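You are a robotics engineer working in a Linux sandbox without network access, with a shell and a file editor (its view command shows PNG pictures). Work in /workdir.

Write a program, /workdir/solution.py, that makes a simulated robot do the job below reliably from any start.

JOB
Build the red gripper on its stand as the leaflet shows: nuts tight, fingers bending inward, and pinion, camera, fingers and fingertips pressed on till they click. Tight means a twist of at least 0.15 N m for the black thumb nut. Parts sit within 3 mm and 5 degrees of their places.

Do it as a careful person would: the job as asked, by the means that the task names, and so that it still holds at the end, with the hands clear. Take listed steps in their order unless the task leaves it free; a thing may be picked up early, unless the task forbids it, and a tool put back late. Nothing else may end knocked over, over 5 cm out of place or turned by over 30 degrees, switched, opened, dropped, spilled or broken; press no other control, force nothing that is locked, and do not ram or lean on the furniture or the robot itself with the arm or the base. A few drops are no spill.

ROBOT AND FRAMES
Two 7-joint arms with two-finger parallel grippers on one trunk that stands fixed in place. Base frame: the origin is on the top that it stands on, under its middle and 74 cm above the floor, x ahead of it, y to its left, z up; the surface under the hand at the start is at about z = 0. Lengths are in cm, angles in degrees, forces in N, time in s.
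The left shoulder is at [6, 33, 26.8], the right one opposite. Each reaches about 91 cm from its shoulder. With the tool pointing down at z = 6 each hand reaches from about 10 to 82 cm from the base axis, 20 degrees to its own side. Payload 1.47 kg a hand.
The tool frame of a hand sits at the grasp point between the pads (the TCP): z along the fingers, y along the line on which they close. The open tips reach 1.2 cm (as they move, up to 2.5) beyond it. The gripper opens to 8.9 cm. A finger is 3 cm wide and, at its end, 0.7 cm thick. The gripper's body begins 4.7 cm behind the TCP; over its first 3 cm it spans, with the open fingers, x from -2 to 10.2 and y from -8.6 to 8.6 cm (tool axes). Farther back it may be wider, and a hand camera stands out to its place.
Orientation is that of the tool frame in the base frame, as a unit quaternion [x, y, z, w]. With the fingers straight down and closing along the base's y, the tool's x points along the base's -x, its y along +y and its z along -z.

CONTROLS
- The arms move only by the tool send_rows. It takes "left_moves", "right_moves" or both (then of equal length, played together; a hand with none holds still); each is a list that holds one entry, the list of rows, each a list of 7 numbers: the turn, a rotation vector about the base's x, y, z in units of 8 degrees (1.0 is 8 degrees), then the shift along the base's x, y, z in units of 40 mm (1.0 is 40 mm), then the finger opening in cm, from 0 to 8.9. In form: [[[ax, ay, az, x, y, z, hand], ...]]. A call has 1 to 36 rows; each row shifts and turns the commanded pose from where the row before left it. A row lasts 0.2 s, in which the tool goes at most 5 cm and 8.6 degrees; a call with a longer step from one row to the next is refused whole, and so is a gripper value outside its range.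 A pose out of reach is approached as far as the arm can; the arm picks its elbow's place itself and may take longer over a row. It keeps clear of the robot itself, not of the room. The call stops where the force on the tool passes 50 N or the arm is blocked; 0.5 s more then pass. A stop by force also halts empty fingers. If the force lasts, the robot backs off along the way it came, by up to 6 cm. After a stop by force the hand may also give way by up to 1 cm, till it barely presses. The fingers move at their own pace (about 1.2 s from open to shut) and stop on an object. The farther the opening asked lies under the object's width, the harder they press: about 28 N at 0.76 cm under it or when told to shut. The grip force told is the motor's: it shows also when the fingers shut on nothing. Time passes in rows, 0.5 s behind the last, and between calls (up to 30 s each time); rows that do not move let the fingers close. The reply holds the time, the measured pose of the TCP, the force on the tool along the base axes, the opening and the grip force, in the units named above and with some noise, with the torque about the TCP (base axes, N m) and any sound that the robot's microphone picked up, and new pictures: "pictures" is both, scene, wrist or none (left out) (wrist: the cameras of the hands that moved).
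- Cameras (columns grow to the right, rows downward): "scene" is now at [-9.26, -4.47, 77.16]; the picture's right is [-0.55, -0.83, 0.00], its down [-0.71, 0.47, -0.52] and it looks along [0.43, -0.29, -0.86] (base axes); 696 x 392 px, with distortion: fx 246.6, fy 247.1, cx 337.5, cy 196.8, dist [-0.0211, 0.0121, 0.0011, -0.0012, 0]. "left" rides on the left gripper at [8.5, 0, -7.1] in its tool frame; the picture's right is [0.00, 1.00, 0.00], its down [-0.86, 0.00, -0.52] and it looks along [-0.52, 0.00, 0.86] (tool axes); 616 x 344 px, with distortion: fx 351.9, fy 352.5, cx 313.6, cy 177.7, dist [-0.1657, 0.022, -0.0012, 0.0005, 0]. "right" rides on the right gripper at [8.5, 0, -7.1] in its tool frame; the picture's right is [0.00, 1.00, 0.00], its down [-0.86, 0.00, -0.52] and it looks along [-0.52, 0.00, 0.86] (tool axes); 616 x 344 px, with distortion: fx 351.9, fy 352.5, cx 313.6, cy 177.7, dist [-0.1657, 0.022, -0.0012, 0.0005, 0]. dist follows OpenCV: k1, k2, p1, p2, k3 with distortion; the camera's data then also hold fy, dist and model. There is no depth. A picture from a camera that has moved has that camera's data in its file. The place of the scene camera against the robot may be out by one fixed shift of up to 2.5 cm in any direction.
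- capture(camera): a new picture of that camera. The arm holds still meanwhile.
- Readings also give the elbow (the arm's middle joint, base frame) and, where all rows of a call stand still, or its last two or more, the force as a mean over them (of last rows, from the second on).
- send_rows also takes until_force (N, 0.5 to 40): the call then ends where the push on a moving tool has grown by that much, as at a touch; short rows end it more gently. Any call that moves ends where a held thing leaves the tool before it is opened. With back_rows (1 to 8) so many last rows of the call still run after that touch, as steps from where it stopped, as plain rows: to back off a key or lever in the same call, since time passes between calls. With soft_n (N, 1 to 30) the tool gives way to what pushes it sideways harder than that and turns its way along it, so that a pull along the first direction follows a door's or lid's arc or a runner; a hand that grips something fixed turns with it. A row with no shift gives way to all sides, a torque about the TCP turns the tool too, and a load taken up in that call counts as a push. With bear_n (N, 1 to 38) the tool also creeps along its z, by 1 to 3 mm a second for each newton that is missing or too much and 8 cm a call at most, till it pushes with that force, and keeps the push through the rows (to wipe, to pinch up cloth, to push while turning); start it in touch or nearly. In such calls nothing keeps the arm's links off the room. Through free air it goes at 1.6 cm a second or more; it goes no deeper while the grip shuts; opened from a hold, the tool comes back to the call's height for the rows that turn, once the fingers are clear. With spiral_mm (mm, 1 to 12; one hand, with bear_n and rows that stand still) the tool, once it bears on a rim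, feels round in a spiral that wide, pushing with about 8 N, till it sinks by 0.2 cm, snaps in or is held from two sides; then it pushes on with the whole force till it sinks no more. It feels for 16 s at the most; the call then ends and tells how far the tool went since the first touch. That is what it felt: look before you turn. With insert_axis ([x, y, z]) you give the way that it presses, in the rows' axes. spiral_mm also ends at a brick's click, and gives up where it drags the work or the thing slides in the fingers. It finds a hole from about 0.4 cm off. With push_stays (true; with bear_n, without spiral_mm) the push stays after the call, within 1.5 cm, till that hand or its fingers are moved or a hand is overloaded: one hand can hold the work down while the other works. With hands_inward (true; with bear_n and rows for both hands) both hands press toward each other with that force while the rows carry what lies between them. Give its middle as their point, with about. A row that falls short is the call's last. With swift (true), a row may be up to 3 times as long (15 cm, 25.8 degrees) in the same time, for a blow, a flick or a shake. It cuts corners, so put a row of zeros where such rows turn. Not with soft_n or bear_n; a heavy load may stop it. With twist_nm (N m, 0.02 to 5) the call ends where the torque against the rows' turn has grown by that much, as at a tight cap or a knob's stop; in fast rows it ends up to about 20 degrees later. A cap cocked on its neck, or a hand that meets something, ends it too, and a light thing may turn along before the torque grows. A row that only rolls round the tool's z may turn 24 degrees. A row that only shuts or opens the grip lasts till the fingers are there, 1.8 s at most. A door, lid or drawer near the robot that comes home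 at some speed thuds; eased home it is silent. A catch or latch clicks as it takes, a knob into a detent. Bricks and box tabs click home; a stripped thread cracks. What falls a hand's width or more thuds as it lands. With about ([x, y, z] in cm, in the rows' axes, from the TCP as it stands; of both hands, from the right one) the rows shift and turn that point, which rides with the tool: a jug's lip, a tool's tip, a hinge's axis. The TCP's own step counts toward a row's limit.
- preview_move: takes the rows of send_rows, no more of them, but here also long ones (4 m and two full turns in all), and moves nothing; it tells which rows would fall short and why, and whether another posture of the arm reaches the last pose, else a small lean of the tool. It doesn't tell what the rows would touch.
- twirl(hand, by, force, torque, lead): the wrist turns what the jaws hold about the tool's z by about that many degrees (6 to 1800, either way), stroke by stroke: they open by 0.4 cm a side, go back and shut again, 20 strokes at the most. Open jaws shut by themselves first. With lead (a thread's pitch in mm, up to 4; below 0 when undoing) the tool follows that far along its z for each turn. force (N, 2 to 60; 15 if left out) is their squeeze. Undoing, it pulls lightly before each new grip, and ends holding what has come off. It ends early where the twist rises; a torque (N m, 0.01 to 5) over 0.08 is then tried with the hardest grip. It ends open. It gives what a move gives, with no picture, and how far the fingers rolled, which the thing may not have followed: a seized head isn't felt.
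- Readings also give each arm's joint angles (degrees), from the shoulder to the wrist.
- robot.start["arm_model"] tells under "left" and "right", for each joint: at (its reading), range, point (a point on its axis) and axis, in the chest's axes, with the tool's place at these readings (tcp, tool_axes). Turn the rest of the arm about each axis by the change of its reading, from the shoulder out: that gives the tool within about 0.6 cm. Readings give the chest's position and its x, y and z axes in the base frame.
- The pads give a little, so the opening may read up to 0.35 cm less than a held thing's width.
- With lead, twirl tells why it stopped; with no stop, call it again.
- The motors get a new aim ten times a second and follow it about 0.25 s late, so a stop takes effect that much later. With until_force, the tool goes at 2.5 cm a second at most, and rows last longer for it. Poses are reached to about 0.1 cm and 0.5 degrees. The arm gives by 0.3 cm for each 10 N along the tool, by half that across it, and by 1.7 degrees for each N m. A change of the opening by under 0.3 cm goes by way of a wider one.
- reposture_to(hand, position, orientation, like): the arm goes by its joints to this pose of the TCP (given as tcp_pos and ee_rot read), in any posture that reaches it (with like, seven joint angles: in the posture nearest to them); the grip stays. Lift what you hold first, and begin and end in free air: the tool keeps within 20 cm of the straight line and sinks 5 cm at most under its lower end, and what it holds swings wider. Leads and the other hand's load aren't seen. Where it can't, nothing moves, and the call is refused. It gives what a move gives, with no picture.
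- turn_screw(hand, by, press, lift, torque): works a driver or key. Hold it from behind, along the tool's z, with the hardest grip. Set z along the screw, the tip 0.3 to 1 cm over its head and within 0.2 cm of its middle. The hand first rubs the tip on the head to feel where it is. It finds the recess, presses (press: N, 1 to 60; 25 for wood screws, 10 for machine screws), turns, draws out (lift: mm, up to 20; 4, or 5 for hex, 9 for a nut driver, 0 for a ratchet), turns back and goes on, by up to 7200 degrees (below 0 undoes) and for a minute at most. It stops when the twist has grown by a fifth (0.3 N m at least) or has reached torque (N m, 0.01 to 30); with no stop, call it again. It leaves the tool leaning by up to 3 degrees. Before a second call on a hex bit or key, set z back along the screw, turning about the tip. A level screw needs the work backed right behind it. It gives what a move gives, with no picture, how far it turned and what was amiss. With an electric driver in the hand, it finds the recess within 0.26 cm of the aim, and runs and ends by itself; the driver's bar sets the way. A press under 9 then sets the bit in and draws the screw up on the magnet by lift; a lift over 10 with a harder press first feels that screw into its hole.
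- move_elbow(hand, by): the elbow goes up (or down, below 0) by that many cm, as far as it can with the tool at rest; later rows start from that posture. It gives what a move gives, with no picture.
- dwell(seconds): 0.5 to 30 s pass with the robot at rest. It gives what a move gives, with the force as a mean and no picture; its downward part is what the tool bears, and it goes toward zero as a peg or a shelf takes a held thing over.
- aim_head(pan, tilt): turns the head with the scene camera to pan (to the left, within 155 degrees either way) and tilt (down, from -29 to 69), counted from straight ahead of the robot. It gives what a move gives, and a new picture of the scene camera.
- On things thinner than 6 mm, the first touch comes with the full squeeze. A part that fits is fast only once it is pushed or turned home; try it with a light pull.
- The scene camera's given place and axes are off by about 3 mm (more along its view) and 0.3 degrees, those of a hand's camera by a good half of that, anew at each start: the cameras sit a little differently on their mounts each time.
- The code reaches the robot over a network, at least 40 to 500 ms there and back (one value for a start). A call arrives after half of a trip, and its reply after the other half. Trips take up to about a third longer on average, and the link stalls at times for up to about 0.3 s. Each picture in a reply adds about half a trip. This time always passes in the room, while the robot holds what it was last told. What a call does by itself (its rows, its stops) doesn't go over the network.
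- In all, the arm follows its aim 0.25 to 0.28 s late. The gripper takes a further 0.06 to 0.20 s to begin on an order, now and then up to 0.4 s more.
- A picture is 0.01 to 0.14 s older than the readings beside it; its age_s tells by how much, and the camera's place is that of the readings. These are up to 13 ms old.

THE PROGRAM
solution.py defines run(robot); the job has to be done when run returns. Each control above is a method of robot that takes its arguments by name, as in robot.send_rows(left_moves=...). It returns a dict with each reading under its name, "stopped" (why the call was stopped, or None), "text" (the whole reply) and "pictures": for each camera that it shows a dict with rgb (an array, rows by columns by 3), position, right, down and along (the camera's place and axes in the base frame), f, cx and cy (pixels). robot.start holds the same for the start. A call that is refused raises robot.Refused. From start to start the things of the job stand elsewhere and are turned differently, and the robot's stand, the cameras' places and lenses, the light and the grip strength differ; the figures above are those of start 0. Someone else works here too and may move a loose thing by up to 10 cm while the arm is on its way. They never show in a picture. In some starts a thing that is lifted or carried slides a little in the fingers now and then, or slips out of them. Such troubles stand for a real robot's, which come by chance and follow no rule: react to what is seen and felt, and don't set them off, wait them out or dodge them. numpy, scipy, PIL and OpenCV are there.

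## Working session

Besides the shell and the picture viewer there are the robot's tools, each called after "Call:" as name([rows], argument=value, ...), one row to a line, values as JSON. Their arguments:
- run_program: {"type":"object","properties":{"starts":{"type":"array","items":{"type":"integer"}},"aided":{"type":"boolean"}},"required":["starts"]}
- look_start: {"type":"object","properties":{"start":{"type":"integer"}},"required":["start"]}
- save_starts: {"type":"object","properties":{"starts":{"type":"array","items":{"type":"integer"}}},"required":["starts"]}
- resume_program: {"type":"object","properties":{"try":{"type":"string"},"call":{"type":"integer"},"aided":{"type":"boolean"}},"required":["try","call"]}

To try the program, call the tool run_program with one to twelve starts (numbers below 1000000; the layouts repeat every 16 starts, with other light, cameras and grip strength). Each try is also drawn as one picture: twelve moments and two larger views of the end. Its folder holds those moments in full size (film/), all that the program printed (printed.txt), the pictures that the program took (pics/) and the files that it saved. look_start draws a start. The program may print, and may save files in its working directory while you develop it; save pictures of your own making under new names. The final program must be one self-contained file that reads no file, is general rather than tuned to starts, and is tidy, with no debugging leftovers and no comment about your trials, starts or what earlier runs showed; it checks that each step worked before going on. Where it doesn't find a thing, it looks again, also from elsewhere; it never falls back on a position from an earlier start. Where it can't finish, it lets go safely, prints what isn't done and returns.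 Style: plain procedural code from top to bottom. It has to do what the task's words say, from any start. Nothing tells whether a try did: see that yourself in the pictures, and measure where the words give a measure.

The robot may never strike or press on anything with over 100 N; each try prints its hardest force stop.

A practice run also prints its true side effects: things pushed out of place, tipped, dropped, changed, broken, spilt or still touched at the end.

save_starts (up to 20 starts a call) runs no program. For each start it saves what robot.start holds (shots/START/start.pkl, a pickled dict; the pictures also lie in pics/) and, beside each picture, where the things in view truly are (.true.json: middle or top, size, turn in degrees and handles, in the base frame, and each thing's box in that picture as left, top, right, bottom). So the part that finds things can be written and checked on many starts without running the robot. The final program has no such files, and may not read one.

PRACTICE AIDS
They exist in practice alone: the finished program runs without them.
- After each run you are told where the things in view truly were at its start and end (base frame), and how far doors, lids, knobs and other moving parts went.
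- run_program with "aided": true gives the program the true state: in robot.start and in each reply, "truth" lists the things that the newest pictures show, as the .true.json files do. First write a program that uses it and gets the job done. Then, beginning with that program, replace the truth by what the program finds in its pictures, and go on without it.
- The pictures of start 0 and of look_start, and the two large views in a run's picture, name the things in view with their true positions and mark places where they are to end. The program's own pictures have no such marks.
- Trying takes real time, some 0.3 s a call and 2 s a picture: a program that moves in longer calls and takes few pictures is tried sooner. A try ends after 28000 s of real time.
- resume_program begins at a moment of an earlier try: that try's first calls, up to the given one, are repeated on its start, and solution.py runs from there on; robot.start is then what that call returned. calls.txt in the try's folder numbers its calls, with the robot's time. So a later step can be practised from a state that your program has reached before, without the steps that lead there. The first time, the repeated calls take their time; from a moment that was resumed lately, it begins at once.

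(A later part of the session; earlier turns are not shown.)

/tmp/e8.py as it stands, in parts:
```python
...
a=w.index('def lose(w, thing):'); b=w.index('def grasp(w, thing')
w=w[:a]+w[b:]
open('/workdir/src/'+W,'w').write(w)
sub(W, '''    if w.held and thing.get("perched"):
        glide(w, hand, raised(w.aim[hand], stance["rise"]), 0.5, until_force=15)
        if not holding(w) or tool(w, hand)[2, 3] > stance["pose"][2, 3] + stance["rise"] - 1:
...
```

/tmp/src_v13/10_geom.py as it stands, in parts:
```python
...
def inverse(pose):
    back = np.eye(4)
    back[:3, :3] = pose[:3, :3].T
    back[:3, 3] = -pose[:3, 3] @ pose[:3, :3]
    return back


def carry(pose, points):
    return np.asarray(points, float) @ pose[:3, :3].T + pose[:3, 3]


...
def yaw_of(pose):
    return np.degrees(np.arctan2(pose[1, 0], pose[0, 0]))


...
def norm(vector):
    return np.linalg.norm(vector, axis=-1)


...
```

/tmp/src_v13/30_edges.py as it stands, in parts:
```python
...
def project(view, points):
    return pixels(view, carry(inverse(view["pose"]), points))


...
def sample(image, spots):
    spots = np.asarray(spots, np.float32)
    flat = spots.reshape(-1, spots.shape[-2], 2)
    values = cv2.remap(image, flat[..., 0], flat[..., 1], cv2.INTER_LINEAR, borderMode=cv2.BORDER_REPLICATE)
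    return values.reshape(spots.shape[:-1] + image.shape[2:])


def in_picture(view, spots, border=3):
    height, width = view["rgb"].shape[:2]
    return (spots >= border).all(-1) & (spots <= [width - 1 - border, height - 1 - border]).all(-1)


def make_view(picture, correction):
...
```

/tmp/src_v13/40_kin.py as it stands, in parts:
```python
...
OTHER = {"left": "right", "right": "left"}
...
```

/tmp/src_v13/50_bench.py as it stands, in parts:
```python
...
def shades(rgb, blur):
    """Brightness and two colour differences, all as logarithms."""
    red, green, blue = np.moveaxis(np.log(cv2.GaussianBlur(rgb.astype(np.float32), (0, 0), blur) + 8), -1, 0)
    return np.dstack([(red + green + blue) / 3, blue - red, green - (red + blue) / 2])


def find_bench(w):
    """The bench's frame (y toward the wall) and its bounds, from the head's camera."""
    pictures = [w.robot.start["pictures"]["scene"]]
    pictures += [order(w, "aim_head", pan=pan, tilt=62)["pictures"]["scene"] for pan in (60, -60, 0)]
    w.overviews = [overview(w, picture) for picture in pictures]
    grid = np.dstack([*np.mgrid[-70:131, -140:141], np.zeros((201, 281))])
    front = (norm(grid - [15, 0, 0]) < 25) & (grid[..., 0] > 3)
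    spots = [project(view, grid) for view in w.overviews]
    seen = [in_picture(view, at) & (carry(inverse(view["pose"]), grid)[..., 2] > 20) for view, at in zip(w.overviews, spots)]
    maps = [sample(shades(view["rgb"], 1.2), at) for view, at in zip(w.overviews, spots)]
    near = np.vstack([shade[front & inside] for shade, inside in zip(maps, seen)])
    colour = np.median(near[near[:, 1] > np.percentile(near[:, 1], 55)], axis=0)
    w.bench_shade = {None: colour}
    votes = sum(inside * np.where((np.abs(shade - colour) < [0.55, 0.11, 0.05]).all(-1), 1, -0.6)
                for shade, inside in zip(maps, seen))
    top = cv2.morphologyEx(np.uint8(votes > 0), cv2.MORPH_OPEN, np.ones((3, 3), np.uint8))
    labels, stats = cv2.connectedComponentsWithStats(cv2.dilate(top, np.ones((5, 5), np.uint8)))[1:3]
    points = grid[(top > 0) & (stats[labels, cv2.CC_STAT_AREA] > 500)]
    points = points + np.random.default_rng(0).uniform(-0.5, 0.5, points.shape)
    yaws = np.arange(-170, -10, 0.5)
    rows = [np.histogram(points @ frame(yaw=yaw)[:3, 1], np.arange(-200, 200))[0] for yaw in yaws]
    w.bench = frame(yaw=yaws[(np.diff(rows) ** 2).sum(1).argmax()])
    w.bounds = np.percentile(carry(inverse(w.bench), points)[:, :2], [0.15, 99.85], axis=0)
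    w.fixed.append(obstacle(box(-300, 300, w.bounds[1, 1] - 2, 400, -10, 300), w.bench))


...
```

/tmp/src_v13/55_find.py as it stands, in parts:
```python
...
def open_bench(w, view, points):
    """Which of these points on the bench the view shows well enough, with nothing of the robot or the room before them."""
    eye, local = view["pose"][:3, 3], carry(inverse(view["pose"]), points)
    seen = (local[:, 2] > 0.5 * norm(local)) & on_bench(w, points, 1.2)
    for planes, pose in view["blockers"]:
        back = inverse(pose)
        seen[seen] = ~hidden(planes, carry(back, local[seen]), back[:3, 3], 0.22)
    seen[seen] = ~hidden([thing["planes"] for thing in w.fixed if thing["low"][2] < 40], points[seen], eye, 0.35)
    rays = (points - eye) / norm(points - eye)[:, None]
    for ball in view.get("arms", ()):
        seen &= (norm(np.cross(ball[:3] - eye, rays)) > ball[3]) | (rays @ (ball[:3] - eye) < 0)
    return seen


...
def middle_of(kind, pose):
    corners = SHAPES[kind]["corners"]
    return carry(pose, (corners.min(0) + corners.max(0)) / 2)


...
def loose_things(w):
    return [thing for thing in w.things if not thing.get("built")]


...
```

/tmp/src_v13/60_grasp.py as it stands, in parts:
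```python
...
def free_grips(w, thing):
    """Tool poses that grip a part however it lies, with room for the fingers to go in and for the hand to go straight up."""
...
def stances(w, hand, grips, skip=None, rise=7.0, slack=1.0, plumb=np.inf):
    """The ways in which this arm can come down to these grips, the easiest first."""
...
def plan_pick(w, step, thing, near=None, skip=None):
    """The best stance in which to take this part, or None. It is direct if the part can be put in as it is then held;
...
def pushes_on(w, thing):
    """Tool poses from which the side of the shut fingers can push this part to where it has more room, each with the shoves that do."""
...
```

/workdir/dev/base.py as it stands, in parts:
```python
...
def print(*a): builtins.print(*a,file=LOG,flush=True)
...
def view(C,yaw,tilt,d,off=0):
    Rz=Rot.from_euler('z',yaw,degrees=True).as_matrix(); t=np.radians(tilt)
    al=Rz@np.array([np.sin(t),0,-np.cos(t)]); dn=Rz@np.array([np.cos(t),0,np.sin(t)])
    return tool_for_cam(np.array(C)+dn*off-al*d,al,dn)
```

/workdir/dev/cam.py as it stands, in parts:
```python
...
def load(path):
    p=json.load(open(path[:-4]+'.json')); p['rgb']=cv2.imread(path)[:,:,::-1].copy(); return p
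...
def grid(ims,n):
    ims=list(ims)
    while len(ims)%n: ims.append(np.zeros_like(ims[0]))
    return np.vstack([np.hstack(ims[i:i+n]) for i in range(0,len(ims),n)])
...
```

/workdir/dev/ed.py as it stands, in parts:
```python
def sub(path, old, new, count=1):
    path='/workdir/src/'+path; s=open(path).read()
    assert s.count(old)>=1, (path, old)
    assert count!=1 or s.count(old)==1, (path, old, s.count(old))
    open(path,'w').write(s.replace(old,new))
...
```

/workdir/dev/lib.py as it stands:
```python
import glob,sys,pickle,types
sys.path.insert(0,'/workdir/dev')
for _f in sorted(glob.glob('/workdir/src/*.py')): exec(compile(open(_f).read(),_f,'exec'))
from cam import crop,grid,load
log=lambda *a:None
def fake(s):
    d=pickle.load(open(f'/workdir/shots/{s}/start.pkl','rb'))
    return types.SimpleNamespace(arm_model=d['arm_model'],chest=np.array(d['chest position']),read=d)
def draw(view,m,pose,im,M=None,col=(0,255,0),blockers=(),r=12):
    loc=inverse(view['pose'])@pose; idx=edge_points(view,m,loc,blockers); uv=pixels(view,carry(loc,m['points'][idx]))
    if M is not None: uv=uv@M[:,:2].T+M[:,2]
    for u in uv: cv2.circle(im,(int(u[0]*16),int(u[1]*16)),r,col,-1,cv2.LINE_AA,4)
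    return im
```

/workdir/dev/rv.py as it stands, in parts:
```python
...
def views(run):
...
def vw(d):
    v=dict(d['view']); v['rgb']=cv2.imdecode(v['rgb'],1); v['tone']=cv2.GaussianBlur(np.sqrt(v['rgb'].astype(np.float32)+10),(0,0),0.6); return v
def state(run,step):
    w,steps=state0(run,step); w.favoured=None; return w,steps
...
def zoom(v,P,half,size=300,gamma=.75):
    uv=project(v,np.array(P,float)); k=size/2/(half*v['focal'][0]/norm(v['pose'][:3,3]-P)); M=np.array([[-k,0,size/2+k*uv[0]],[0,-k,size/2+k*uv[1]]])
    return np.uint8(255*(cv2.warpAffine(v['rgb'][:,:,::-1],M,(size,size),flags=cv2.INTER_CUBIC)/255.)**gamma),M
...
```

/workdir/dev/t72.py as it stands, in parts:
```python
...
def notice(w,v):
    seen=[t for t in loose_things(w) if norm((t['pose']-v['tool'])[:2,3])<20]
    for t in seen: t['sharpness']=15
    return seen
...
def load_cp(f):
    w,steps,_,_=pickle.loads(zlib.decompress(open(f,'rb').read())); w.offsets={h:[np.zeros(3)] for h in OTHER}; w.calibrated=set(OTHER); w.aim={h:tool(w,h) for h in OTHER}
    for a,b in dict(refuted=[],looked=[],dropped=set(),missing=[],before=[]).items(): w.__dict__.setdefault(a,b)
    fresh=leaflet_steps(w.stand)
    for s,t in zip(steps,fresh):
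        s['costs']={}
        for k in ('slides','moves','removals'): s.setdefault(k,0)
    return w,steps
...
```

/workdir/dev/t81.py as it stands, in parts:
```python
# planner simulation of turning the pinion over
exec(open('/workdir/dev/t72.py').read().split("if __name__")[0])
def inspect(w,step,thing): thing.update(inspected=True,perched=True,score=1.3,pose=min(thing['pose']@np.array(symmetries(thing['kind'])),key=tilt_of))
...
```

View /workdir/v/a.png

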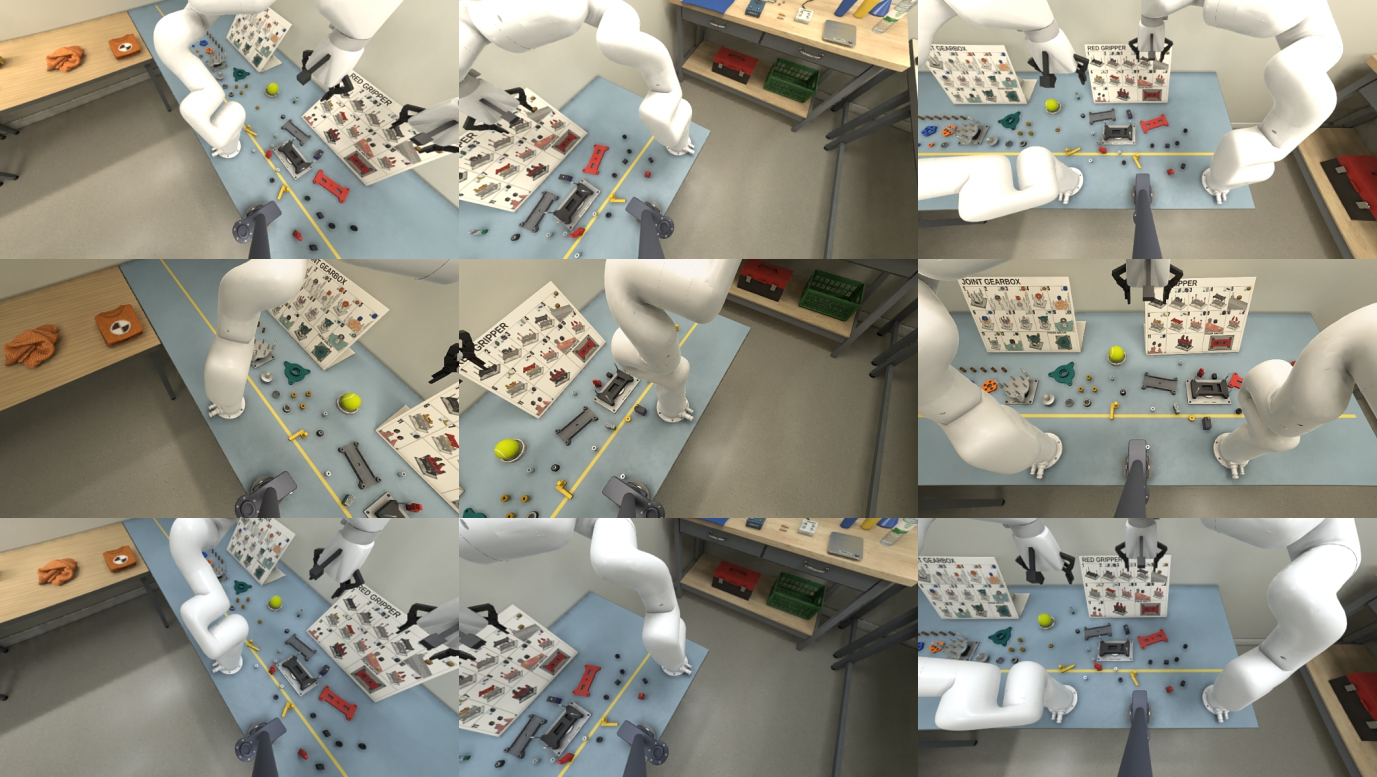

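```bash
cd /workdir && cat runs/038_start242/pics/001_scene.json | head -c 600; echo; sed -n 1,60p src/30_edges.py | head -70; cat dev/cam.py | head -30; cat > dev/t85.py <<'E'
# find_bench offline on stored head pictures
exec(open('/workdir/dev/rv.py').read().split("if __name__")[0])
import json
def pic(f):
    d=json.load(open(f[:-4]+'.json')); d['rgb']=cv2.imread(f)[:,:,::-1].copy(); return d
def bench_of(run):
    fs=sorted(glob.glob(f'/workdir/runs/{run}/pics/*scene.png'))[:4]; P=[pic(f) for f in fs]; it=iter(P[1:])
    w=types.SimpleNamespace(robot=types.SimpleNamespace(start={'pictures':{'scene':P[0]}}),fixed=[])
    globals()['order']=lambda w,*a,**k:{'pictures':{'scene':next(it)}}
    globals()['overview']=lambda w,p:make_view(p,np.eye(4))
    find_bench(w); return w
if __name__=='__main__':
    for run in sys.argv[1:] or [r.split('/')[-1] for r in sorted(glob.glob('/workdir/runs/0[23]*'))]:
        if len(glob.glob(f'/workdir/runs/{run}/pics/00[123]_scene.png'))<3: continue
        w=bench_of(run); print(run,int(run.split('start')[1])%16,round(yaw_of(w.bench),1),w.bounds.ravel().round(1),w.bench_shade[None].round(2),flush=True)
E
python3 dev/t85.py | sort -k2,2n | cut -c1-110
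```

```text
{"position": [-12.19, 6.59, 76.73], "right": [0.8662, -0.4998, 0.0], "down": [-0.4412, -0.7647, -0.4697], "along": [0.2348, 0.4069, -0.8828], "f": 248.2, "cx": 337.5, "cy": 196.8, "fy": 248.8, "dist": [-0.0211, 0.0121, 0.0011, -0.0012, 0], "model": "radial", "age_s": 0.032}
# ---------------------------------------------------------------- pictures and the fitting of shapes to their edges

def pixels(view, local):
    """Where points, given in the camera's own frame, fall in its picture."""
    depth = np.maximum(local[..., 2], 0.5)
    x, y = np.clip(local[..., 0] / depth, -1.7, 1.7), np.clip(local[..., 1] / depth, -1.7, 1.7)
    k1, k2, p1, p2, k3 = view["dist"]
    r2 = x * x + y * y
    gain = 1 + r2 * (k1 + r2 * (k2 + r2 * k3))
    u = x * gain + 2 * p1 * x * y + p2 * (r2 + 2 * x * x)
    v = y * gain + p1 * (r2 + 2 * y * y) + 2 * p2 * x * y
    return np.stack([u, v], -1) * view["focal"] + view["centre"]


def project(view, points):
    return pixels(view, carry(inverse(view["pose"]), points))


def on_level(view, spots, z):
    """The points at height z that these pixels show."""
    lens = np.array([[view["focal"][0], 0, view["centre"][0]], [0, view["focal"][1], view["centre"][1]], [0, 0, 1]])
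    flat = cv2.undistortPointsIter(np.array(spots, float).reshape(-1, 1, 2), lens, view["dist"], None, None,
                                   (cv2.TERM_CRITERIA_COUNT, 12, 0))[:, 0]
    rays = np.c_[flat, np.ones(len(flat))] @ view["pose"][:3, :3].T
    eye = view["pose"][:3, 3]
    return eye + rays * ((z - eye[2]) / np.minimum(rays[:, 2], -0.05))[:, None]


def sample(image, spots):
    spots = np.asarray(spots, np.float32)
    flat = spots.reshape(-1, spots.shape[-2], 2)
    values = cv2.remap(image, flat[..., 0], flat[..., 1], cv2.INTER_LINEAR, borderMode=cv2.BORDER_REPLICATE)
    return values.reshape(spots.shape[:-1] + image.shape[2:])


def in_picture(view, spots, border=3):
    height, width = view["rgb"].shape[:2]
    return (spots >= border).all(-1) & (spots <= [width - 1 - border, height - 1 - border]).all(-1)


def make_view(picture, correction):
    pose = np.eye(4)
    pose[:3, :3] = Rotation.from_matrix(np.array([picture["right"], picture["down"], picture["along"]]).T).as_matrix()
    pose[:3, 3] = picture["position"]
    rgb = np.array(picture["rgb"], np.uint8)
    tone = cv2.GaussianBlur(np.sqrt(rgb.astype(np.float32) + 10), (0, 0), 0.6)
    return dict(rgb=rgb, tone=tone, told=pose, pose=pose @ correction, dist=np.array(picture["dist"], float),
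                focal=np.array([picture["f"], picture.get("fy", picture["f"])]),
                centre=np.array([picture["cx"], picture["cy"]]), blockers=[])


def edge_points(view, model, local, blockers=()):
    """The model's edge samples that the camera can see when the model lies at local in the camera's frame."""
    index = seen_edges(model, inverse(local)[:3, 3])
    points = carry(local, model["points"][index])
    keep = in_picture(view, pixels(view, points)) & (points[:, 2] > 3)
    for planes, pose in list(view["blockers"]) + [(p, inverse(view["pose"]) @ w) for p, w in blockers]:
        back = inverse(pose)
        keep &= ~hidden(planes, carry(back, points), back[:3, 3], 0.06)
    return index[keep]
import numpy as np, cv2, json, pickle
def Kof(p): return np.array([[p['f'],0,p['cx']],[0,p.get('fy',p['f']),p['cy']],[0,0,1.]])
def Rof(p): return np.array([p['right'],p['down'],p['along']],float)
def project(p,X):
    X=np.asarray(X,float); c=(X-np.asarray(p['position']))@Rof(p).T
    x=c[...,0]/c[...,2]; y=c[...,1]/c[...,2]
    k1,k2,p1,p2,k3=p['dist']; r2=x*x+y*y; g=1+r2*(k1+r2*(k2+r2*k3))
    u=x*g+2*p1*x*y+p2*(r2+2*x*x); v=y*g+p1*(r2+2*y*y)+2*p2*x*y
    return np.stack([p['f']*u+p['cx'],p['fy']*v+p['cy']],-1)
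def ray(p,uv):
    uv=np.asarray(uv,float).reshape(-1,1,2)
    n=cv2.undistortPointsIter(uv,Kof(p),np.asarray(p['dist'],float),None,None,(3,50,1e-9)).reshape(-1,2)
    return np.c_[n,np.ones(len(n))]@Rof(p)
def onplane(p,uv,z=0):
    d=ray(p,uv); o=np.asarray(p['position']); return o+d*((z-o[2])/d[:,2])[:,None]
def load(path):
    p=json.load(open(path[:-4]+'.json')); p['rgb']=cv2.imread(path)[:,:,::-1].copy(); return p
def tri(obs):
    A=np.zeros((3,3));b=np.zeros(3)
    for p,uv in obs:
        d=ray(p,uv)[0]; d/=np.linalg.norm(d); M=np.eye(3)-np.outer(d,d); A+=M; b+=M@np.asarray(p['position'])
    return np.linalg.solve(A,b)
def crop(p,C,half,size=360,flip=True,gamma=1.0):
    uv=project(p,np.array(C,float)); d=np.linalg.norm(np.array(C)-p['position']); s=size/(2*half*p['f']/d)
    sg=-s if flip else s
    M=np.array([[sg,0,size/2-sg*uv[0]],[0,sg,size/2-sg*uv[1]]])
    im=cv2.warpAffine(p['rgb'][:,:,::-1],M,(size,size),flags=cv2.INTER_CUBIC)
    if gamma!=1: im=(255*(im/255.)**gamma).astype(np.uint8)
    return np.ascontiguousarray(im),M
def grid(ims,n):
027_start0 0 -90.0 [-124.3   -3.4  107.4   76.3] [4.74 0.16 0.04]
031_start208 0 -90.0 [-126.1   -3.4  108.    76.1] [4.67 0.25 0.03]
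036_start224 0 -89.5 [-125.1   -3.9  107.9   76.3] [4.86 0.14 0.04]
037_start112 0 -90.0 [-123.3   -4.4  107.9   75.5] [4.54 0.16 0.06]
038_start240 0 -90.5 [-124.5   -6.7  109.1   74.6] [4.83 0.28 0.04]
030_start113 1 -89.0 [-116.4   -5.9   49.1   75.3] [4.72 0.23 0.05]
031_start209 1 -90.0 [-139.9   -4.4   48.3   76.3] [4.78 0.26 0.06]
036_start225 1 -90.0 [-139.8   -5.4   49.3   74.4] [4.79 0.12 0.03]
038_start241 1 -89.5 [-139.9   -3.5   46.8   76.6] [4.93 0.19 0.05]
027_start2 2 -89.5 [-138.9   -6.2   47.6   73.9] [4.93 0.13 0.05]
028_start2 2 -89.5 [-138.8   -6.3   47.5   73.9] [4.93 0.13 0.05]
031_start210 2 -90.0 [-140.1   -6.1   48.3   75.1] [4.69 0.14 0.04]
036_start226 2 -90.0 [-140.    -4.4   47.3   76.4] [4.95 0.21 0.03]
038_start242 2 -90.0 [-140.3   -5.4  139.7  112. ] [5.14 0.1  0.04]
030_start115 3 -90.0 [-139.4   -4.4   88.    75.1] [4.9  0.44 0.04]
031_start211 3 -90.5 [-139.6   -6.2   87.7   74.4] [4.76 0.27 0.03]
036_start227 3 -90.0 [-140.    -4.2   89.    77. ] [4.86 0.18 0.05]
038_start243 3 -90.0 [-140.2   -4.4   86.7   75.3] [4.78 0.28 0.03]
031_start212 4 -90.0 [-139.9  -10.1   44.3   70.3] [4.84 0.19 0.07]
036_start228 4 -90.0 [-140.2   -9.4   43.3   71.2] [4.91 0.11 0.04]
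031_start213 5 -134.5 [-187.5  -24.2   26.1   55.9] [5.02 0.15 0.04]
036_start229 5 -135.0 [-154.6  -24.4   29.    56.1] [4.81 0.22 0.03]
029_start102 6 -89.5 [-140.    -5.9   88.    75.2] [4.9  0.22 0.06]
031_start214 6 -89.5 [-139.9   -3.9  140.1   85. ] [5.03 0.05 0.05]
036_start230 6 -90.0 [-139.5   -5.2   86.3   75.3] [4.91 0.21 0.05]
029_start103 7 -135.0 [-170.8  -24.    27.4   56. ] [4.8  0.18 0.05]
031_start215 7 -135.0 [-188.3  -26.2   27.8   54. ] [4.86 0.28 0.02]
036_start231 7 -134.5 [-173.6  -23.7   26.9   56.8] [4.88 0.24 0.05]
029_start104 8 -134.5 [-186.5  -23.4   28.2   57.1] [4.8  0.13 0.07]
031_start216 8 -134.5 [-187.9  -25.1   28.8   56. ] [4.83 0.25 0.04]
038_start232 8 -135.5 [-171.   -25.2   28.2   55. ] [4.83 0.07 0.06]
030_start121 9 -90.0 [-136.1   -3.4   98.7   77.2] [4.81 0.25 0.05]
031_start217 9 -90.0 [-137.    -4.    97.1   76.6] [4.8  0.17 0.05]
038_start233 9 -90.5 [-134.9   -4.1   99.3   76.3] [4.77 0.28 0.07]
028_start10 10 -135.0 [-187.8  -27.    26.8   53.9] [4.83 0.2  0.05]
029_start106 10 -135.0 [-159.2  -25.7   27.4   54. ] [4.69 0.32 0.05]
031_start218 10 -135.5 [-158.4  -25.5   28.4   54.5] [4.78 0.24 0.05]
038_start234 10 -135.0 [-176.9  -23.    28.3   56.8] [4.84 0.13 0.05]
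029_start107 11 -90.5 [-140.5   -9.4   42.    71.1] [4.91 0.25 0.06]
031_start219 11 -89.5 [-140.1  -11.4   44.3   69.2] [4.65 0.27 0.03]
038_start235 11 -90.0 [-140.2  -10.4   42.3   70.4] [4.85 0.19 0.05]
029_start108 12 -90.0 [-140.1   -4.6   46.3   75.8] [4.59 0.09 0.05]
036_start220 12 -90.0 [-140.1   -5.4   49.4   75.3] [4.76 0.19 0.06]
038_start236 12 -90.0 [-139.9   -5.4   49.1   76.2] [4.78 0.28 0.05]
036_start221 13 -90.0 [-138.1   -6.1   89.8   74.1] [4.9  0.24 0.06]
037_start109 13 -89.5 [-139.9   -5.8   89.3   75.1] [4.82 0.19 0.05]
038_start237 13 -90.0 [-140.1   -5.4   87.4   75.3] [4.76 0.14 0.04]
036_start222 14 -90.0 [-140.2  -15.4   51.2   65.3] [4.67 0.09 0.06]
037_start110 14 -90.0 [-140.1  -16.4   53.2   64.2] [4.76 0.23 0.04]
038_start238 14 -90.0 [-139.9  -14.4   53.3   65.3] [4.93 0.16 0.06]
036_start223 15 -135.0 [-172.1  -24.4   26.7   55.8] [4.77 0.15 0.03]
037_start111 15 -134.5 [-163.   -25.    28.3   54.8] [4.94 0.23 0.05]
038_start239 15 -135.0 [-177.6  -25.8   28.3   54.3] [4.76 0.28 0.07]
```

```bash
cd /workdir && cat > /tmp/a.py <<'E'
exec(open('/workdir/dev/t85.py').read().split("if __name__")[0].replace('exec(open','exec(open',1))
E
cat > /tmp/a.py <<'E'
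src=open('/workdir/dev/t85.py').read()
exec(src[:src.rindex("if __name__")])
ims=[]
for run in ('038_start242','031_start214','038_start232','036_start222'):
    w=bench_of(run); colour=w.bench_shade[None]
    grid_ = np.dstack([*np.mgrid[-70:131, -140:141], np.zeros((201, 281))])
    spots = [project(view, grid_) for view in w.overviews]
    seen = [in_picture(view, at) & (carry(inverse(view["pose"]), grid_)[..., 2] > 20) for view, at in zip(w.overviews, spots)]
    maps = [sample(shades(view["rgb"], 1.2), at) for view, at in zip(w.overviews, spots)]
    votes = sum(inside * np.where((np.abs(shade - colour) < [0.55, 0.11, 0.05]).all(-1), 1, -0.6) for shade, inside in zip(maps, seen))
    blue=sum(m[...,1]*s for m,s in zip(maps,seen))/np.maximum(1,sum(seen))
    green=sum(m[...,2]*s for m,s in zip(maps,seen))/np.maximum(1,sum(seen))
    light=sum(m[...,0]*s for m,s in zip(maps,seen))/np.maximum(1,sum(seen))
    f=lambda a: cv2.cvtColor(np.uint8(np.clip(a,0,1)*255),cv2.COLOR_GRAY2BGR)[::-1,::-1].copy()
    ims+=[f(votes>0),f(.5+(blue-colour[1])*1.5),f(.5+(green-colour[2])*8),f(.5+(light-colour[0])*.7)]
    print(run,colour)
cv2.imwrite('/workdir/v/a.png',grid(ims,4))
E
python3 /tmp/a.py
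```

```text
038_start242 [5.138 0.104 0.041]
031_start214 [5.028 0.048 0.048]
038_start232 [4.831 0.066 0.056]
036_start222 [4.668 0.089 0.061]
```

View /workdir/v/a.png

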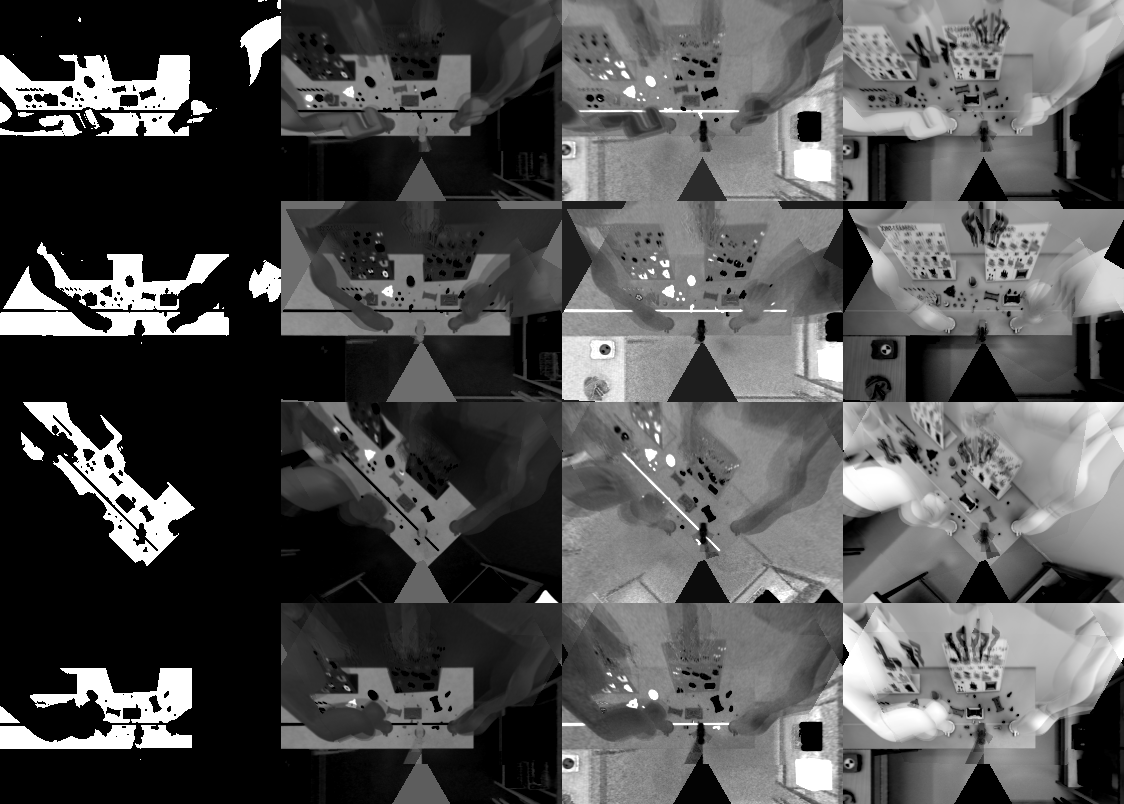

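```bash
cd /workdir && cat > /tmp/e.py <<'E'
exec(open('/workdir/dev/ed.py').read())
sub('50_bench.py','''def find_bench(w):''','''def past_arms(view, points):
    """Which of these points aren't behind an arm in a picture of the head's camera."""
    eye = view["pose"][:3, 3]
    rays = (points - eye) / norm(points - eye)[..., None]
    return np.all([(norm(np.cross(ball[:3] - eye, rays)) > ball[3]) | (rays @ (ball[:3] - eye) < 0) for ball in view.get("arms", ())], axis=0)


def find_bench(w):''')
sub('50_bench.py','''    seen = [in_picture(view, at) & (carry(inverse(view["pose"]), grid)[..., 2] > 20) for view, at in zip(w.overviews, spots)]
    maps = [sample(shades(view["rgb"], 1.2), at) for view, at in zip(w.overviews, spots)]
''','''    maps = [sample(shades(view["rgb"], 1.2), at) for view, at in zip(w.overviews, spots)]
    seen = [in_picture(view, at) & (carry(inverse(view["pose"]), grid)[..., 2] > 20) & past_arms(view, grid) & (shade[..., 0] < 5.45)
            for view, at, shade in zip(w.overviews, spots, maps)]
''')
sub('55_find.py','''    rays = (points - eye) / norm(points - eye)[:, None]
    for ball in view.get("arms", ()):
        seen &= (norm(np.cross(ball[:3] - eye, rays)) > ball[3]) | (rays @ (ball[:3] - eye) < 0)
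    return seen
''','''    return seen & past_arms(view, points)
''')
E
python3 /tmp/e.py; cat > dev/t85.py <<'E'
# find_bench offline on stored head pictures
exec(open('/workdir/dev/rv.py').read().split("if __name__")[0])
import json,re
def pic(f):
    d=json.load(open(f[:-4]+'.json')); d['rgb']=cv2.imread(f)[:,:,::-1].copy(); return d
def bench_of(run):
    fs=sorted(glob.glob(f'/workdir/runs/{run}/pics/*scene.png'))[:4]; P=[pic(f) for f in fs]; it=iter(P[1:])
    w,_=state(run,0); w.fixed=[]; w.robot=types.SimpleNamespace(start={'pictures':{'scene':P[0]}}); w.offsets={h:[np.zeros(3)] for h in OTHER}
    for k,v in re.findall(r'\| ([\w ]+): (\[[^\]]*\])',open(f'/workdir/runs/{run}/texts.txt').readline()):
        if 'axes' not in k: w.read[k]=np.array(eval(v))
    globals()['order']=lambda w,*a,**k:{'pictures':{'scene':next(it)}}
    find_bench(w); return w
if __name__=='__main__':
    for run in sys.argv[1:] or [r.split('/')[-1] for r in sorted(glob.glob('/workdir/runs/0[23]*'))]:
        if len(glob.glob(f'/workdir/runs/{run}/pics/00[123]_scene.png'))<3 or not glob.glob(f'/workdir/runs/{run}/cp0_*'): continue
        w=bench_of(run); print(run,int(run.split('start')[1])%16,round(yaw_of(w.bench),1),w.bounds.ravel().round(1),w.bench_shade[None].round(2),flush=True)
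E
python3 dev/t85.py | sort -k2,2n | cut -c1-110
```

```text
031_start208 0 -90.0 [-126.1   -3.4  107.3   76.8] [4.67 0.25 0.03]
036_start224 0 -90.0 [-125.3   -3.5  108.1   76.1] [4.86 0.14 0.04]
037_start112 0 -90.0 [-123.2   -4.4  107.    75.1] [4.54 0.16 0.06]
038_start240 0 -90.5 [-124.4   -6.7  108.8   74.7] [4.83 0.28 0.04]
031_start209 1 -90.0 [-140.    -4.4   48.3   76.3] [4.78 0.26 0.06]
036_start225 1 -90.0 [-140.    -5.4   49.1   74.4] [4.79 0.12 0.03]
038_start241 1 -90.0 [-140.1   -4.1   46.4   76.3] [4.93 0.19 0.05]
031_start210 2 -90.0 [-139.8   -6.1   48.3   75. ] [4.69 0.14 0.04]
036_start226 2 -90.0 [-140.    -4.4   47.3   76.3] [4.95 0.21 0.03]
038_start242 2 -90.5 [-132.9   -5.4   48.4   75.4] [5.14 0.1  0.04]
031_start211 3 -90.5 [-139.6   -6.2   87.3   74.2] [4.76 0.27 0.03]
036_start227 3 -89.5 [-139.9   -3.8   89.4   76.7] [4.86 0.18 0.05]
038_start243 3 -90.0 [-140.2   -4.4   86.4   75.3] [4.78 0.28 0.03]
031_start212 4 -90.0 [-139.9  -10.1   44.3   70.3] [4.84 0.19 0.07]
036_start228 4 -90.0 [-140.1   -9.4   43.3   71.2] [4.91 0.11 0.04]
031_start213 5 -135.0 [-176.1  -24.4   26.1   55.4] [5.02 0.15 0.04]
036_start229 5 -135.0 [-138.8  -24.    29.1   56. ] [4.81 0.22 0.03]
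029_start102 6 -89.5 [-140.    -6.    88.4   74.7] [4.9  0.22 0.06]
031_start214 6 -90.0 [-140.    -4.3   88.1   77.2] [5.03 0.05 0.05]
036_start230 6 -90.5 [-139.5   -5.2   86.6   75.6] [4.91 0.21 0.05]
029_start103 7 -135.0 [-164.   -24.1   27.4   55.7] [4.8  0.18 0.05]
031_start215 7 -134.5 [-176.3  -26.1   28.3   54.5] [4.86 0.28 0.02]
036_start231 7 -135.5 [-172.6  -23.8   26.9   55.7] [4.88 0.24 0.05]
029_start104 8 -135.0 [-177.3  -23.5   28.1   56.6] [4.8  0.13 0.07]
031_start216 8 -135.0 [-176.3  -26.    28.9   55.5] [4.83 0.25 0.04]
038_start232 8 -135.0 [-168.   -24.9   28.3   55. ] [4.83 0.07 0.06]
031_start217 9 -89.5 [-136.7   -3.9   98.3   77. ] [4.8  0.17 0.05]
038_start233 9 -90.5 [-135.1   -4.1   99.9   77.1] [4.77 0.28 0.07]
029_start106 10 -134.5 [-146.5  -25.4   27.6   54.5] [4.69 0.32 0.05]
031_start218 10 -135.5 [-150.4  -25.    28.4   54.5] [4.78 0.24 0.05]
038_start234 10 -135.0 [-177.2  -23.    28.3   56.6] [4.84 0.13 0.05]
029_start107 11 -90.0 [-140.2   -9.3   42.3   71.1] [4.91 0.25 0.06]
031_start219 11 -90.0 [-140.4  -11.4   44.1   69.5] [4.65 0.27 0.03]
038_start235 11 -90.0 [-139.8  -10.4   42.4   70.3] [4.85 0.19 0.05]
029_start108 12 -90.0 [-140.1   -4.7   46.2   75.8] [4.59 0.09 0.05]
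036_start220 12 -90.0 [-140.1   -5.4   49.3   75.2] [4.76 0.19 0.06]
038_start236 12 -90.0 [-139.9   -5.4   49.1   76. ] [4.78 0.28 0.05]
036_start221 13 -90.0 [-138.5   -6.1   89.3   75.2] [4.9  0.24 0.06]
037_start109 13 -90.0 [-140.    -5.6   89.    75.1] [4.82 0.19 0.05]
038_start237 13 -90.0 [-140.2   -5.4   87.7   75.2] [4.76 0.14 0.04]
036_start222 14 -90.0 [-140.2  -15.4   51.2   65.3] [4.67 0.09 0.06]
037_start110 14 -90.0 [-140.   -16.4   53.1   64.2] [4.76 0.23 0.04]
038_start238 14 -90.0 [-140.   -14.4   53.2   65.3] [4.93 0.16 0.06]
036_start223 15 -135.0 [-170.9  -24.2   26.7   55.5] [4.77 0.15 0.03]
037_start111 15 -135.0 [-155.2  -24.9   28.4   54.3] [4.94 0.23 0.05]
038_start239 15 -135.0 [-169.1  -25.4   28.4   54.1] [4.76 0.28 0.07]
```

```bash
cd /workdir && awk '/STEP 11/{f=1} f' runs/038_start242/log.txt | grep -v '  stand\|  load\|  built\|twirl' | cut -c1-220 | head -90
```

```text
704 #368 === STEP 11 nut cpu 161.397
704 #368 fetch nut left [ 31.006 -22.224] 0.000 1.302 (0 0 0 0 0) [ 66  40   0  94   0  47 -26] True 5.994 4.000
719 #378   seen (([ 31.181 -22.142] 1.191 0.746))
724 #379   down False [ 0.097 -0.016  0.009]
726 #380   grip 1.960 27.800 (0.000 -0.400 -0.400)
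728 #382 bring [32.319 18.349 15.581] [ 29 -24   0 160   0  44  89] 1.320 1.003
731 #383 STOP reposture_to stopped (left hand): the held thing left the tool; the commanded pose is now the measured one
731 #383 LOST nut [32.508 18.002 15.648]
744 #390   astray? nut [48.053  9.756  1.165] [ 0.751 -0.471 -0.463] 0.853 0.439 1 7
744 #390 fetch nut left [14.341  8.73 ] 0.000 1.202 (0 0 0 0 0) [ 71 -15   0 172   0  23 158] True 7.553 4.000
757 #393   seen (([14.366  8.685] 1.234 0.862))
762 #394   down False [ 0.002  0.007 -0.022]
763 #395   grip 2.010 28.100 (0.200 -0.700 0.500)
765 #397 bring [32.31  18.318 15.51 ] [ 29 -23   0 160   0  44  89] 1.388 0.930
774 #403   sink 4 [ 0.017 -0.048  0.524] (0.800 -0.300 0.000) (-0.020 -0.020 0.040) True 
939 #409   fastened True True
939 #409 === STEP 12 nut cpu 175.486
939 #409 fetch nut left [22.846 -4.817] 0.000 1.201 (0 0 0 0 0) [ 66  11   0 141   0  28 -46] True 5.611 4.000
954 #419   seen (([22.864 -4.713] 1.156 0.722))
961 #421   down False [-0.025 -0.054  0.008]
962 #422   grip 1.950 28.200 (0.300 0.000 0.100)
964 #424 bring [32.323  5.819 16.294] [ 46  -7   0 145   0  43 -14] 1.117 0.975
970 #429   sink 4 [0.015 0.011 1.117] (-0.200 1.200 0.200) (0.030 0.000 0.000) True 
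973 #430 STOP send_rows stopped in row 2 (left hand): it sank and bears again, or is held from two sides; the commanded pose is now the measured one
973 #430   spiral [0.015 0.131 0.467]  (left joints allow a turn about the tool's z of: [160.0, -190.0] the left tool went since the first touch: [-0.05, 0.15, -0.6] stops so far: 7, the hardest at 67 N stopped in row 2 
1130 #436   fastened True True
1130 #436 === STEP 13 nut cpu 178.976
1130 #436 fetch nut left [ 24.168 -17.118] 0.000 1.106 (0 0 0 0 0) [ 70  28   0 114   0  38 -17] True 8.257 2.363
1146 #446   seen (([ 24.163 -17.189] 1.179 0.742))
1152 #447   down False [ 0.035  0.011 -0.032]
1154 #448   grip 1.940 27.800 (-0.400 -0.500 0.700)
1156 #450 bring [26.109 18.34  16.294] [ 36 -37   0 169   0  49 141] 1.781 0.960
1165 #455   sink 4 [-0.019 -0.034  0.506] (0.500 0.700 0.700) (0.020 -0.020 0.000) True 
1327 #461   fastened True True
1327 #461 === STEP 14 nut cpu 183.086
1327 #461 fetch nut left [23.507 97.853] 0.000 1.033 (0 0 0 0 0.700) [-75  53   0  70   0  58 -16] True 11.332 0.155
1346 #473   seen ()
1372 #484   peer nut [48.5 10.   0. ] True
1390 #492   likeliest nut ((91 0.650 0.650) (90 0.680 0.680) (105 0.360 0.180) (90 0.350 0.350) (151 0.350 0.290) (180 0.310 0.310) (110 0.310 0.250) (90 0.310 0.310) (8 0.360 0.150) (0 0.410 0.140) (85 0.300 0.300) (90 
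1390 #492   inspected nut [48.532  9.723  0.976] [-0.104 -0.995 -0.   ] 0.681 4
1390 #492 no pick nut [48.634 10.698]
1390 #492 no pick nut [48.634 10.698]
1420 #500   peer nut [24.864 60.046  0.   ] True
1432 #504   peer nut [-4. 16.  1.] True
1432 #504 Traceback (most recent call last): |   File "solution.py", line 2709, in run |     else: _run(robot) |           ~~~~^^^^^^^ |   File "solution.py", line 2664, in run |     build(w, steps) |     ~~~~~^^^^^^^^^^
1432 #504 END
```

```bash
cd /workdir && cat src/20_models.py | cut -c1-200; cat > /tmp/a.py <<'E'
exec(open('/workdir/dev/rv.py').read().split("if __name__")[0])
V=views('038_start242'); ims=[]
for n in sorted(V):
    if 484<=n<=492:
        v=vw(V[n]); im,M=zoom(v,np.array([48.5,9.7,1]),6,340); 
        w=pickle.loads(zlib.decompress(open('/workdir/runs/038_start242/world_492_nut.pkl','rb').read()))
        ims.append(im)
cv2.imwrite('/workdir/v/a.png',grid(ims,4))
for o in w.fixed[-3:]: print(o['low'],o['high'])
E
python3 /tmp/a.py
```

```text
# ---------------------------------------------------------------- the kit, measured in cm

NUT_TORQUES = (0.22, 0.22, 0.22, 0.19, 0.19, 0.18, 0.18, 0.18)
STUDS = [(-6.2, 3.1), (6.2, 3.1), (-6.2, -3.1), (6.2, -3.1)]
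HOUSING_TOP, DECK_BOTTOM, DECK_FLOOR, COVER_BOTTOM, COVER_TOP, STUD_TOP = 3.77, 5.97, 6.57, 7.57, 8.37, 9.55


def eared_plate(z0, z1):
    ear = np.array([[4.6, -2.5], [5.7, -3.9], [6.6, -3.9], [7, -3.5], [7, 3.5], [6.6, 3.9], [5.7, 3.9], [4.6, 2.5]])
    return [box(-4.65, 4.65, -2.5, 2.5, z0, z1), prism(ear, z0, z1), prism(-ear, z0, z1)]


def ring(radius, z):
    return loop(circle(radius, corners=12), z)


def tube(radius, height, bore):
    return shape([prism(circle(radius), 0, height)], [loop(circle(bore, corners=12), z) for z in (0, height)])


POCKET_RIMS = [rectangle(-3.07, 1.07, -1.17, 1.17), rectangle(2.93, 4.27, -1.77, 1.77)]
STAND = shape(
    [box(-8.45, 8.45, -5.47, 5.47, 0, 0.72), prism(circle(3.13), 0.72, 1.37)] + eared_plate(2.0, HOUSING_TOP)
    + [prism(circle(0.24, x, y, 12), HOUSING_TOP, STUD_TOP) for x, y in STUDS]
    + [prism(circle(0.39, x, y, 12), 0.72, 1.04) for x in (-7.7, 7.7) for y in (-4.7, 4.7)],
    [loop(outline, HOUSING_TOP) for outline in POCKET_RIMS], 0.25)
POCKETS = [faces(prism(outline, HOUSING_TOP - 1.4, HOUSING_TOP)) for outline in POCKET_RIMS]
LEAFLET = shape([prism(rectangle(-21.3, 21.3, 0, 19), 0, 27, rectangle(-21.3, 21.3, 14.5, 14.8))], spacing=1.0)
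SHAPES = {
    "driver": shape([box(-0.58, 0.58, -1.68, 1.68, 0, 3.16)],
                    [loop(rectangle(-0.58, 0.58, -1.68, 1.68), z) for z in (0.47, 2.23)]),
    "servo": shape([box(-1.98, 1.98, -1.08, 1.08, 0, 3.36), prism(circle(0.3, 1, 0, 12), 3.36, 5.0)],
                   [loop(rectangle(-1.98, 1.98, -1.08, 1.08), z) for z in (0.66, 2.56)]),
    "sleeve": tube(0.69, 2.19, 0.33),
    "deck": shape(eared_plate(0, 0.6) + [prism(circle(0.73, x, y, 20), 0.6, 1.58) for x, y in STUDS]
                  + [prism(side * rectangle(-5.2, 5.2, 2.17, 2.5), 0.6, 1.56) for side in (1, -1)],
                  [loop(circle(0.3, x, y, 12), z) for x, y in STUDS for z in (0, 1.58)]
                  + [loop(circle(0.49, corners=16), z) for z in (0, 0.6)], 0.25),
    "pinion": tube(0.96, 0.86, 0.32),
    "slider": shape([box(-1.0, 0.9, -2.1, 0.8, 0, 0.86), box(0.85, 5.5, -2.1, -0.96, 0, 0.86),
                     box(-0.59, 0.59, -0.59, 0.59, 0.86, 3.02)]),
    "cover": shape(eared_plate(0, 0.79) + [prism(circle(0.39, corners=16), 0.79, 1.43)],
                   [loop(circle(0.31, x, y, 12), z) for x, y in STUDS for z in (0, 0.79)]
                   + [loop(side * rectangle(2.35, 4.65, -0.7, 0.7), z) for side in (1, -1) for z in (0, 0.79)], 0.25),
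    "nut": shape([prism(circle(0.56), 0, 0.81), prism(circle(1.0), 0.81, 1.96)],
                 [loop(circle(0.33, corners=12), z) for z in (0, 1.96)]),
    "camera": shape([prism(circle(1.07), 0, 1.32), prism(circle(1.07), 1.32, 1.53, circle(0.93))],
                    [loop(circle(0.57, corners=20), 1.53), loop(circle(0.38, corners=12), 1.53)]),
    "finger": shape([box(-1.08, 1.08, -1.08, 1.08, 0, 1.77),
                     prism(rectangle(-1.08, 0.96, -1.08, 1.08), 1.77, 4.37, rectangle(0.54, 1.67, -0.85, 0.85)),
                     box(0.72, 1.5, -0.68, 0.68, 4.37, 5.7)]),
    "fingertip": shape([box(-0.74, 0.74, -1.03, 1.03, 0, 1.98)]),
    "brass nut": shape([prism(circle(0.55), 0, 0.7), prism(circle(0.97), 0.7, 1.7)], [ring(0.3, 1.7)]),
    "stand": STAND,
}
SHAPES["driver"]["weights"][SHAPES["driver"]["points"][:, 2] > 2.4] *= 0.3
# What shows of a built part where the next one goes onto it, if that is but a little of it.
GUIDES = {"servo": shape([prism(circle(0.31, 1, 0, 20), 4.0, 4.9, circle(0.22, 1, 0, 20))], spacing=0.05)}
ROUND = ("sleeve", "pinion", "nut", "camera", "brass nut")
TWO_WAY = ("driver", "deck", "cover", "fingertip")
PLATES = ("deck", "cover")
REVERSIBLE = ("sleeve", "pinion")
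CLICKING = ("pinion", "camera", "finger", "fingertip")
SLIDING = ("slider", "finger", "fingertip")
TINTS = {"driver": ("green", "grey"), "servo": ("purple", "dark"), "sleeve": ("grey",), "deck": ("grey",),
         "pinion": ("yellow",), "slider": ("yellow",), "cover": ("red",), "nut": ("dark",), "camera": ("grey",),
         "finger": ("red",), "fingertip": ("dark",), "brass nut": ("yellow",)}
# Two rings on a part's top, and the bounds of how much brighter the first is than the second.
CONTRASTS = {"nut": [(ring(0.62, 1.96), ring(0.08, 1.96), 0.12, 9), (ring(0.55, 1.96), ring(0.8, 1.96), -0.25, 0.25)],
             "camera": [(ring(0.47, 1.53), ring(0.85, 1.53), 0.55, 9), (ring(0.98, 1.45), ring(0.85, 1.53), -9, 0.08)],
             "sleeve": [(ring(0.5, 2.19), ring(0.08, 2.19), 0.2, 9), (ring(0.5, 2.19), ring(0.95, 2.19), -0.25, 0.9)],
             "fingertip": [(ring(0.5, 1.98), ring(0.08, 1.98), -0.1, 0.1)]}
# What tells a part's ends apart: a face's normal, two sets of points on it, and the weights of their difference in shade.
END_MARKS = {"fingertip": [((0, 0, -1), ring(1, 0)[::3] * [0.6, 0.88, 1], ring(1, 0) * [0.2, 0.45, 1], (2, 0, 0))],
             "camera": [((0, 0, 1), ring(0.47, 1.53), ring(0.85, 1.53), (2, 0, 0))],
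             "cover": [((0, 0, 1), ring(1.5, 0.79), np.linspace([0, 0, 0.55], [0, 0, 0.75], 3), (4, 0, 0))],
             "driver": [((side, 0, 0), *[np.linspace([0.58 * side, -1.5, z], [0.58 * side, 1.5, z], 9) for z in (1.85, 2.65)], (0, 0, 4))
                        for side in (1, -1)]}
[ 49.339 -14.547   0.   ] [68.798 28.255 27.   ]
[48.997 65.904  0.   ] [ 68.148 108.571  27.   ]
[ 74.634 -60.367   0.   ] [ 94.216 -17.511  27.   ]
```

View /workdir/v/a.png

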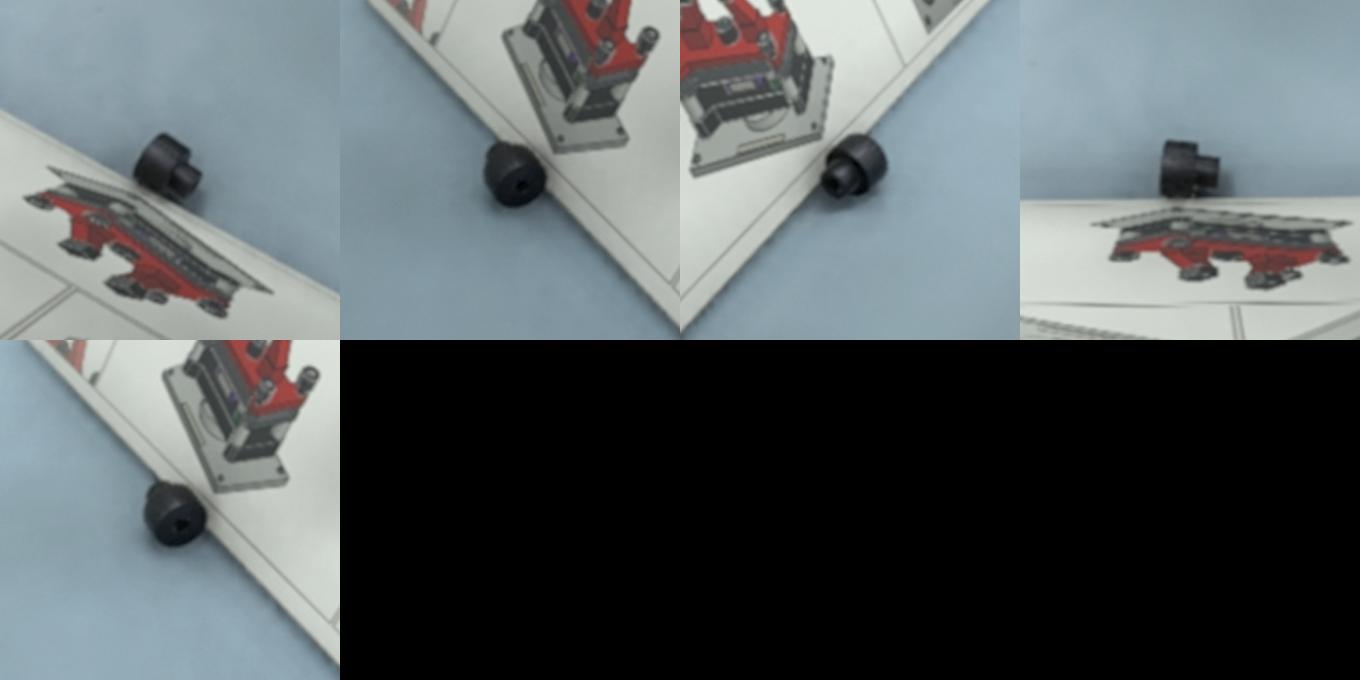

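```bash
cd /workdir && cat > /tmp/a.py <<'E'
src=open('/workdir/dev/t72.py').read(); exec(src[:src.rindex("if __name__")])
np.set_printoptions(precision=2)
w=pickle.loads(zlib.decompress(open('/workdir/runs/038_start242/world_492_nut.pkl','rb').read()))
w0,steps=load_cp(glob.glob('/workdir/runs/038_start242/cp14_*')[0]); step=steps[14]
w.fixed=w.fixed[:-1]
print([(t['kind'],middle_of(t['kind'],t['pose']),t['score'],t['sharpness']) for t in loose_things(w) if t['kind']=='nut'])
t=[t for t in loose_things(w) if t['kind']=='nut' and t.get('perched')][0]
print(t['pose'])
print('clutter',[(c['low'],c['high']) for c in w.clutter if norm(((c['low']+c['high'])/2-t['pose'][:3,3])[:2])<15])
g=free_grips(w,t); print(len(g))
for h in OTHER: print(h,len(stances(w,h,g,t,7,0.6,0)))
print(len(pushes_on(w,t)))
print(plan_pick(w,step,t) is not None)
w.clutter=[]
g=free_grips(w,t); print(len(g))
for h in OTHER: print(h,len(stances(w,h,g,t,7,0.6,0)))
print(len(pushes_on(w,t)))
print(plan_pick(w,step,t) is not None)
E
python3 /tmp/a.py
```

```text
[('nut', array([48.53,  9.72,  0.98]), 0.7, 12)]
[[ 0.11 -0.99 -0.1  48.63]
 [-0.01  0.1  -0.99 10.7 ]
 [ 0.99  0.11 -0.    0.98]
 [ 0.    0.    0.    1.  ]]
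clutter []
0
left 0
right 0
340
False
0
left 0
right 0
340
False
```

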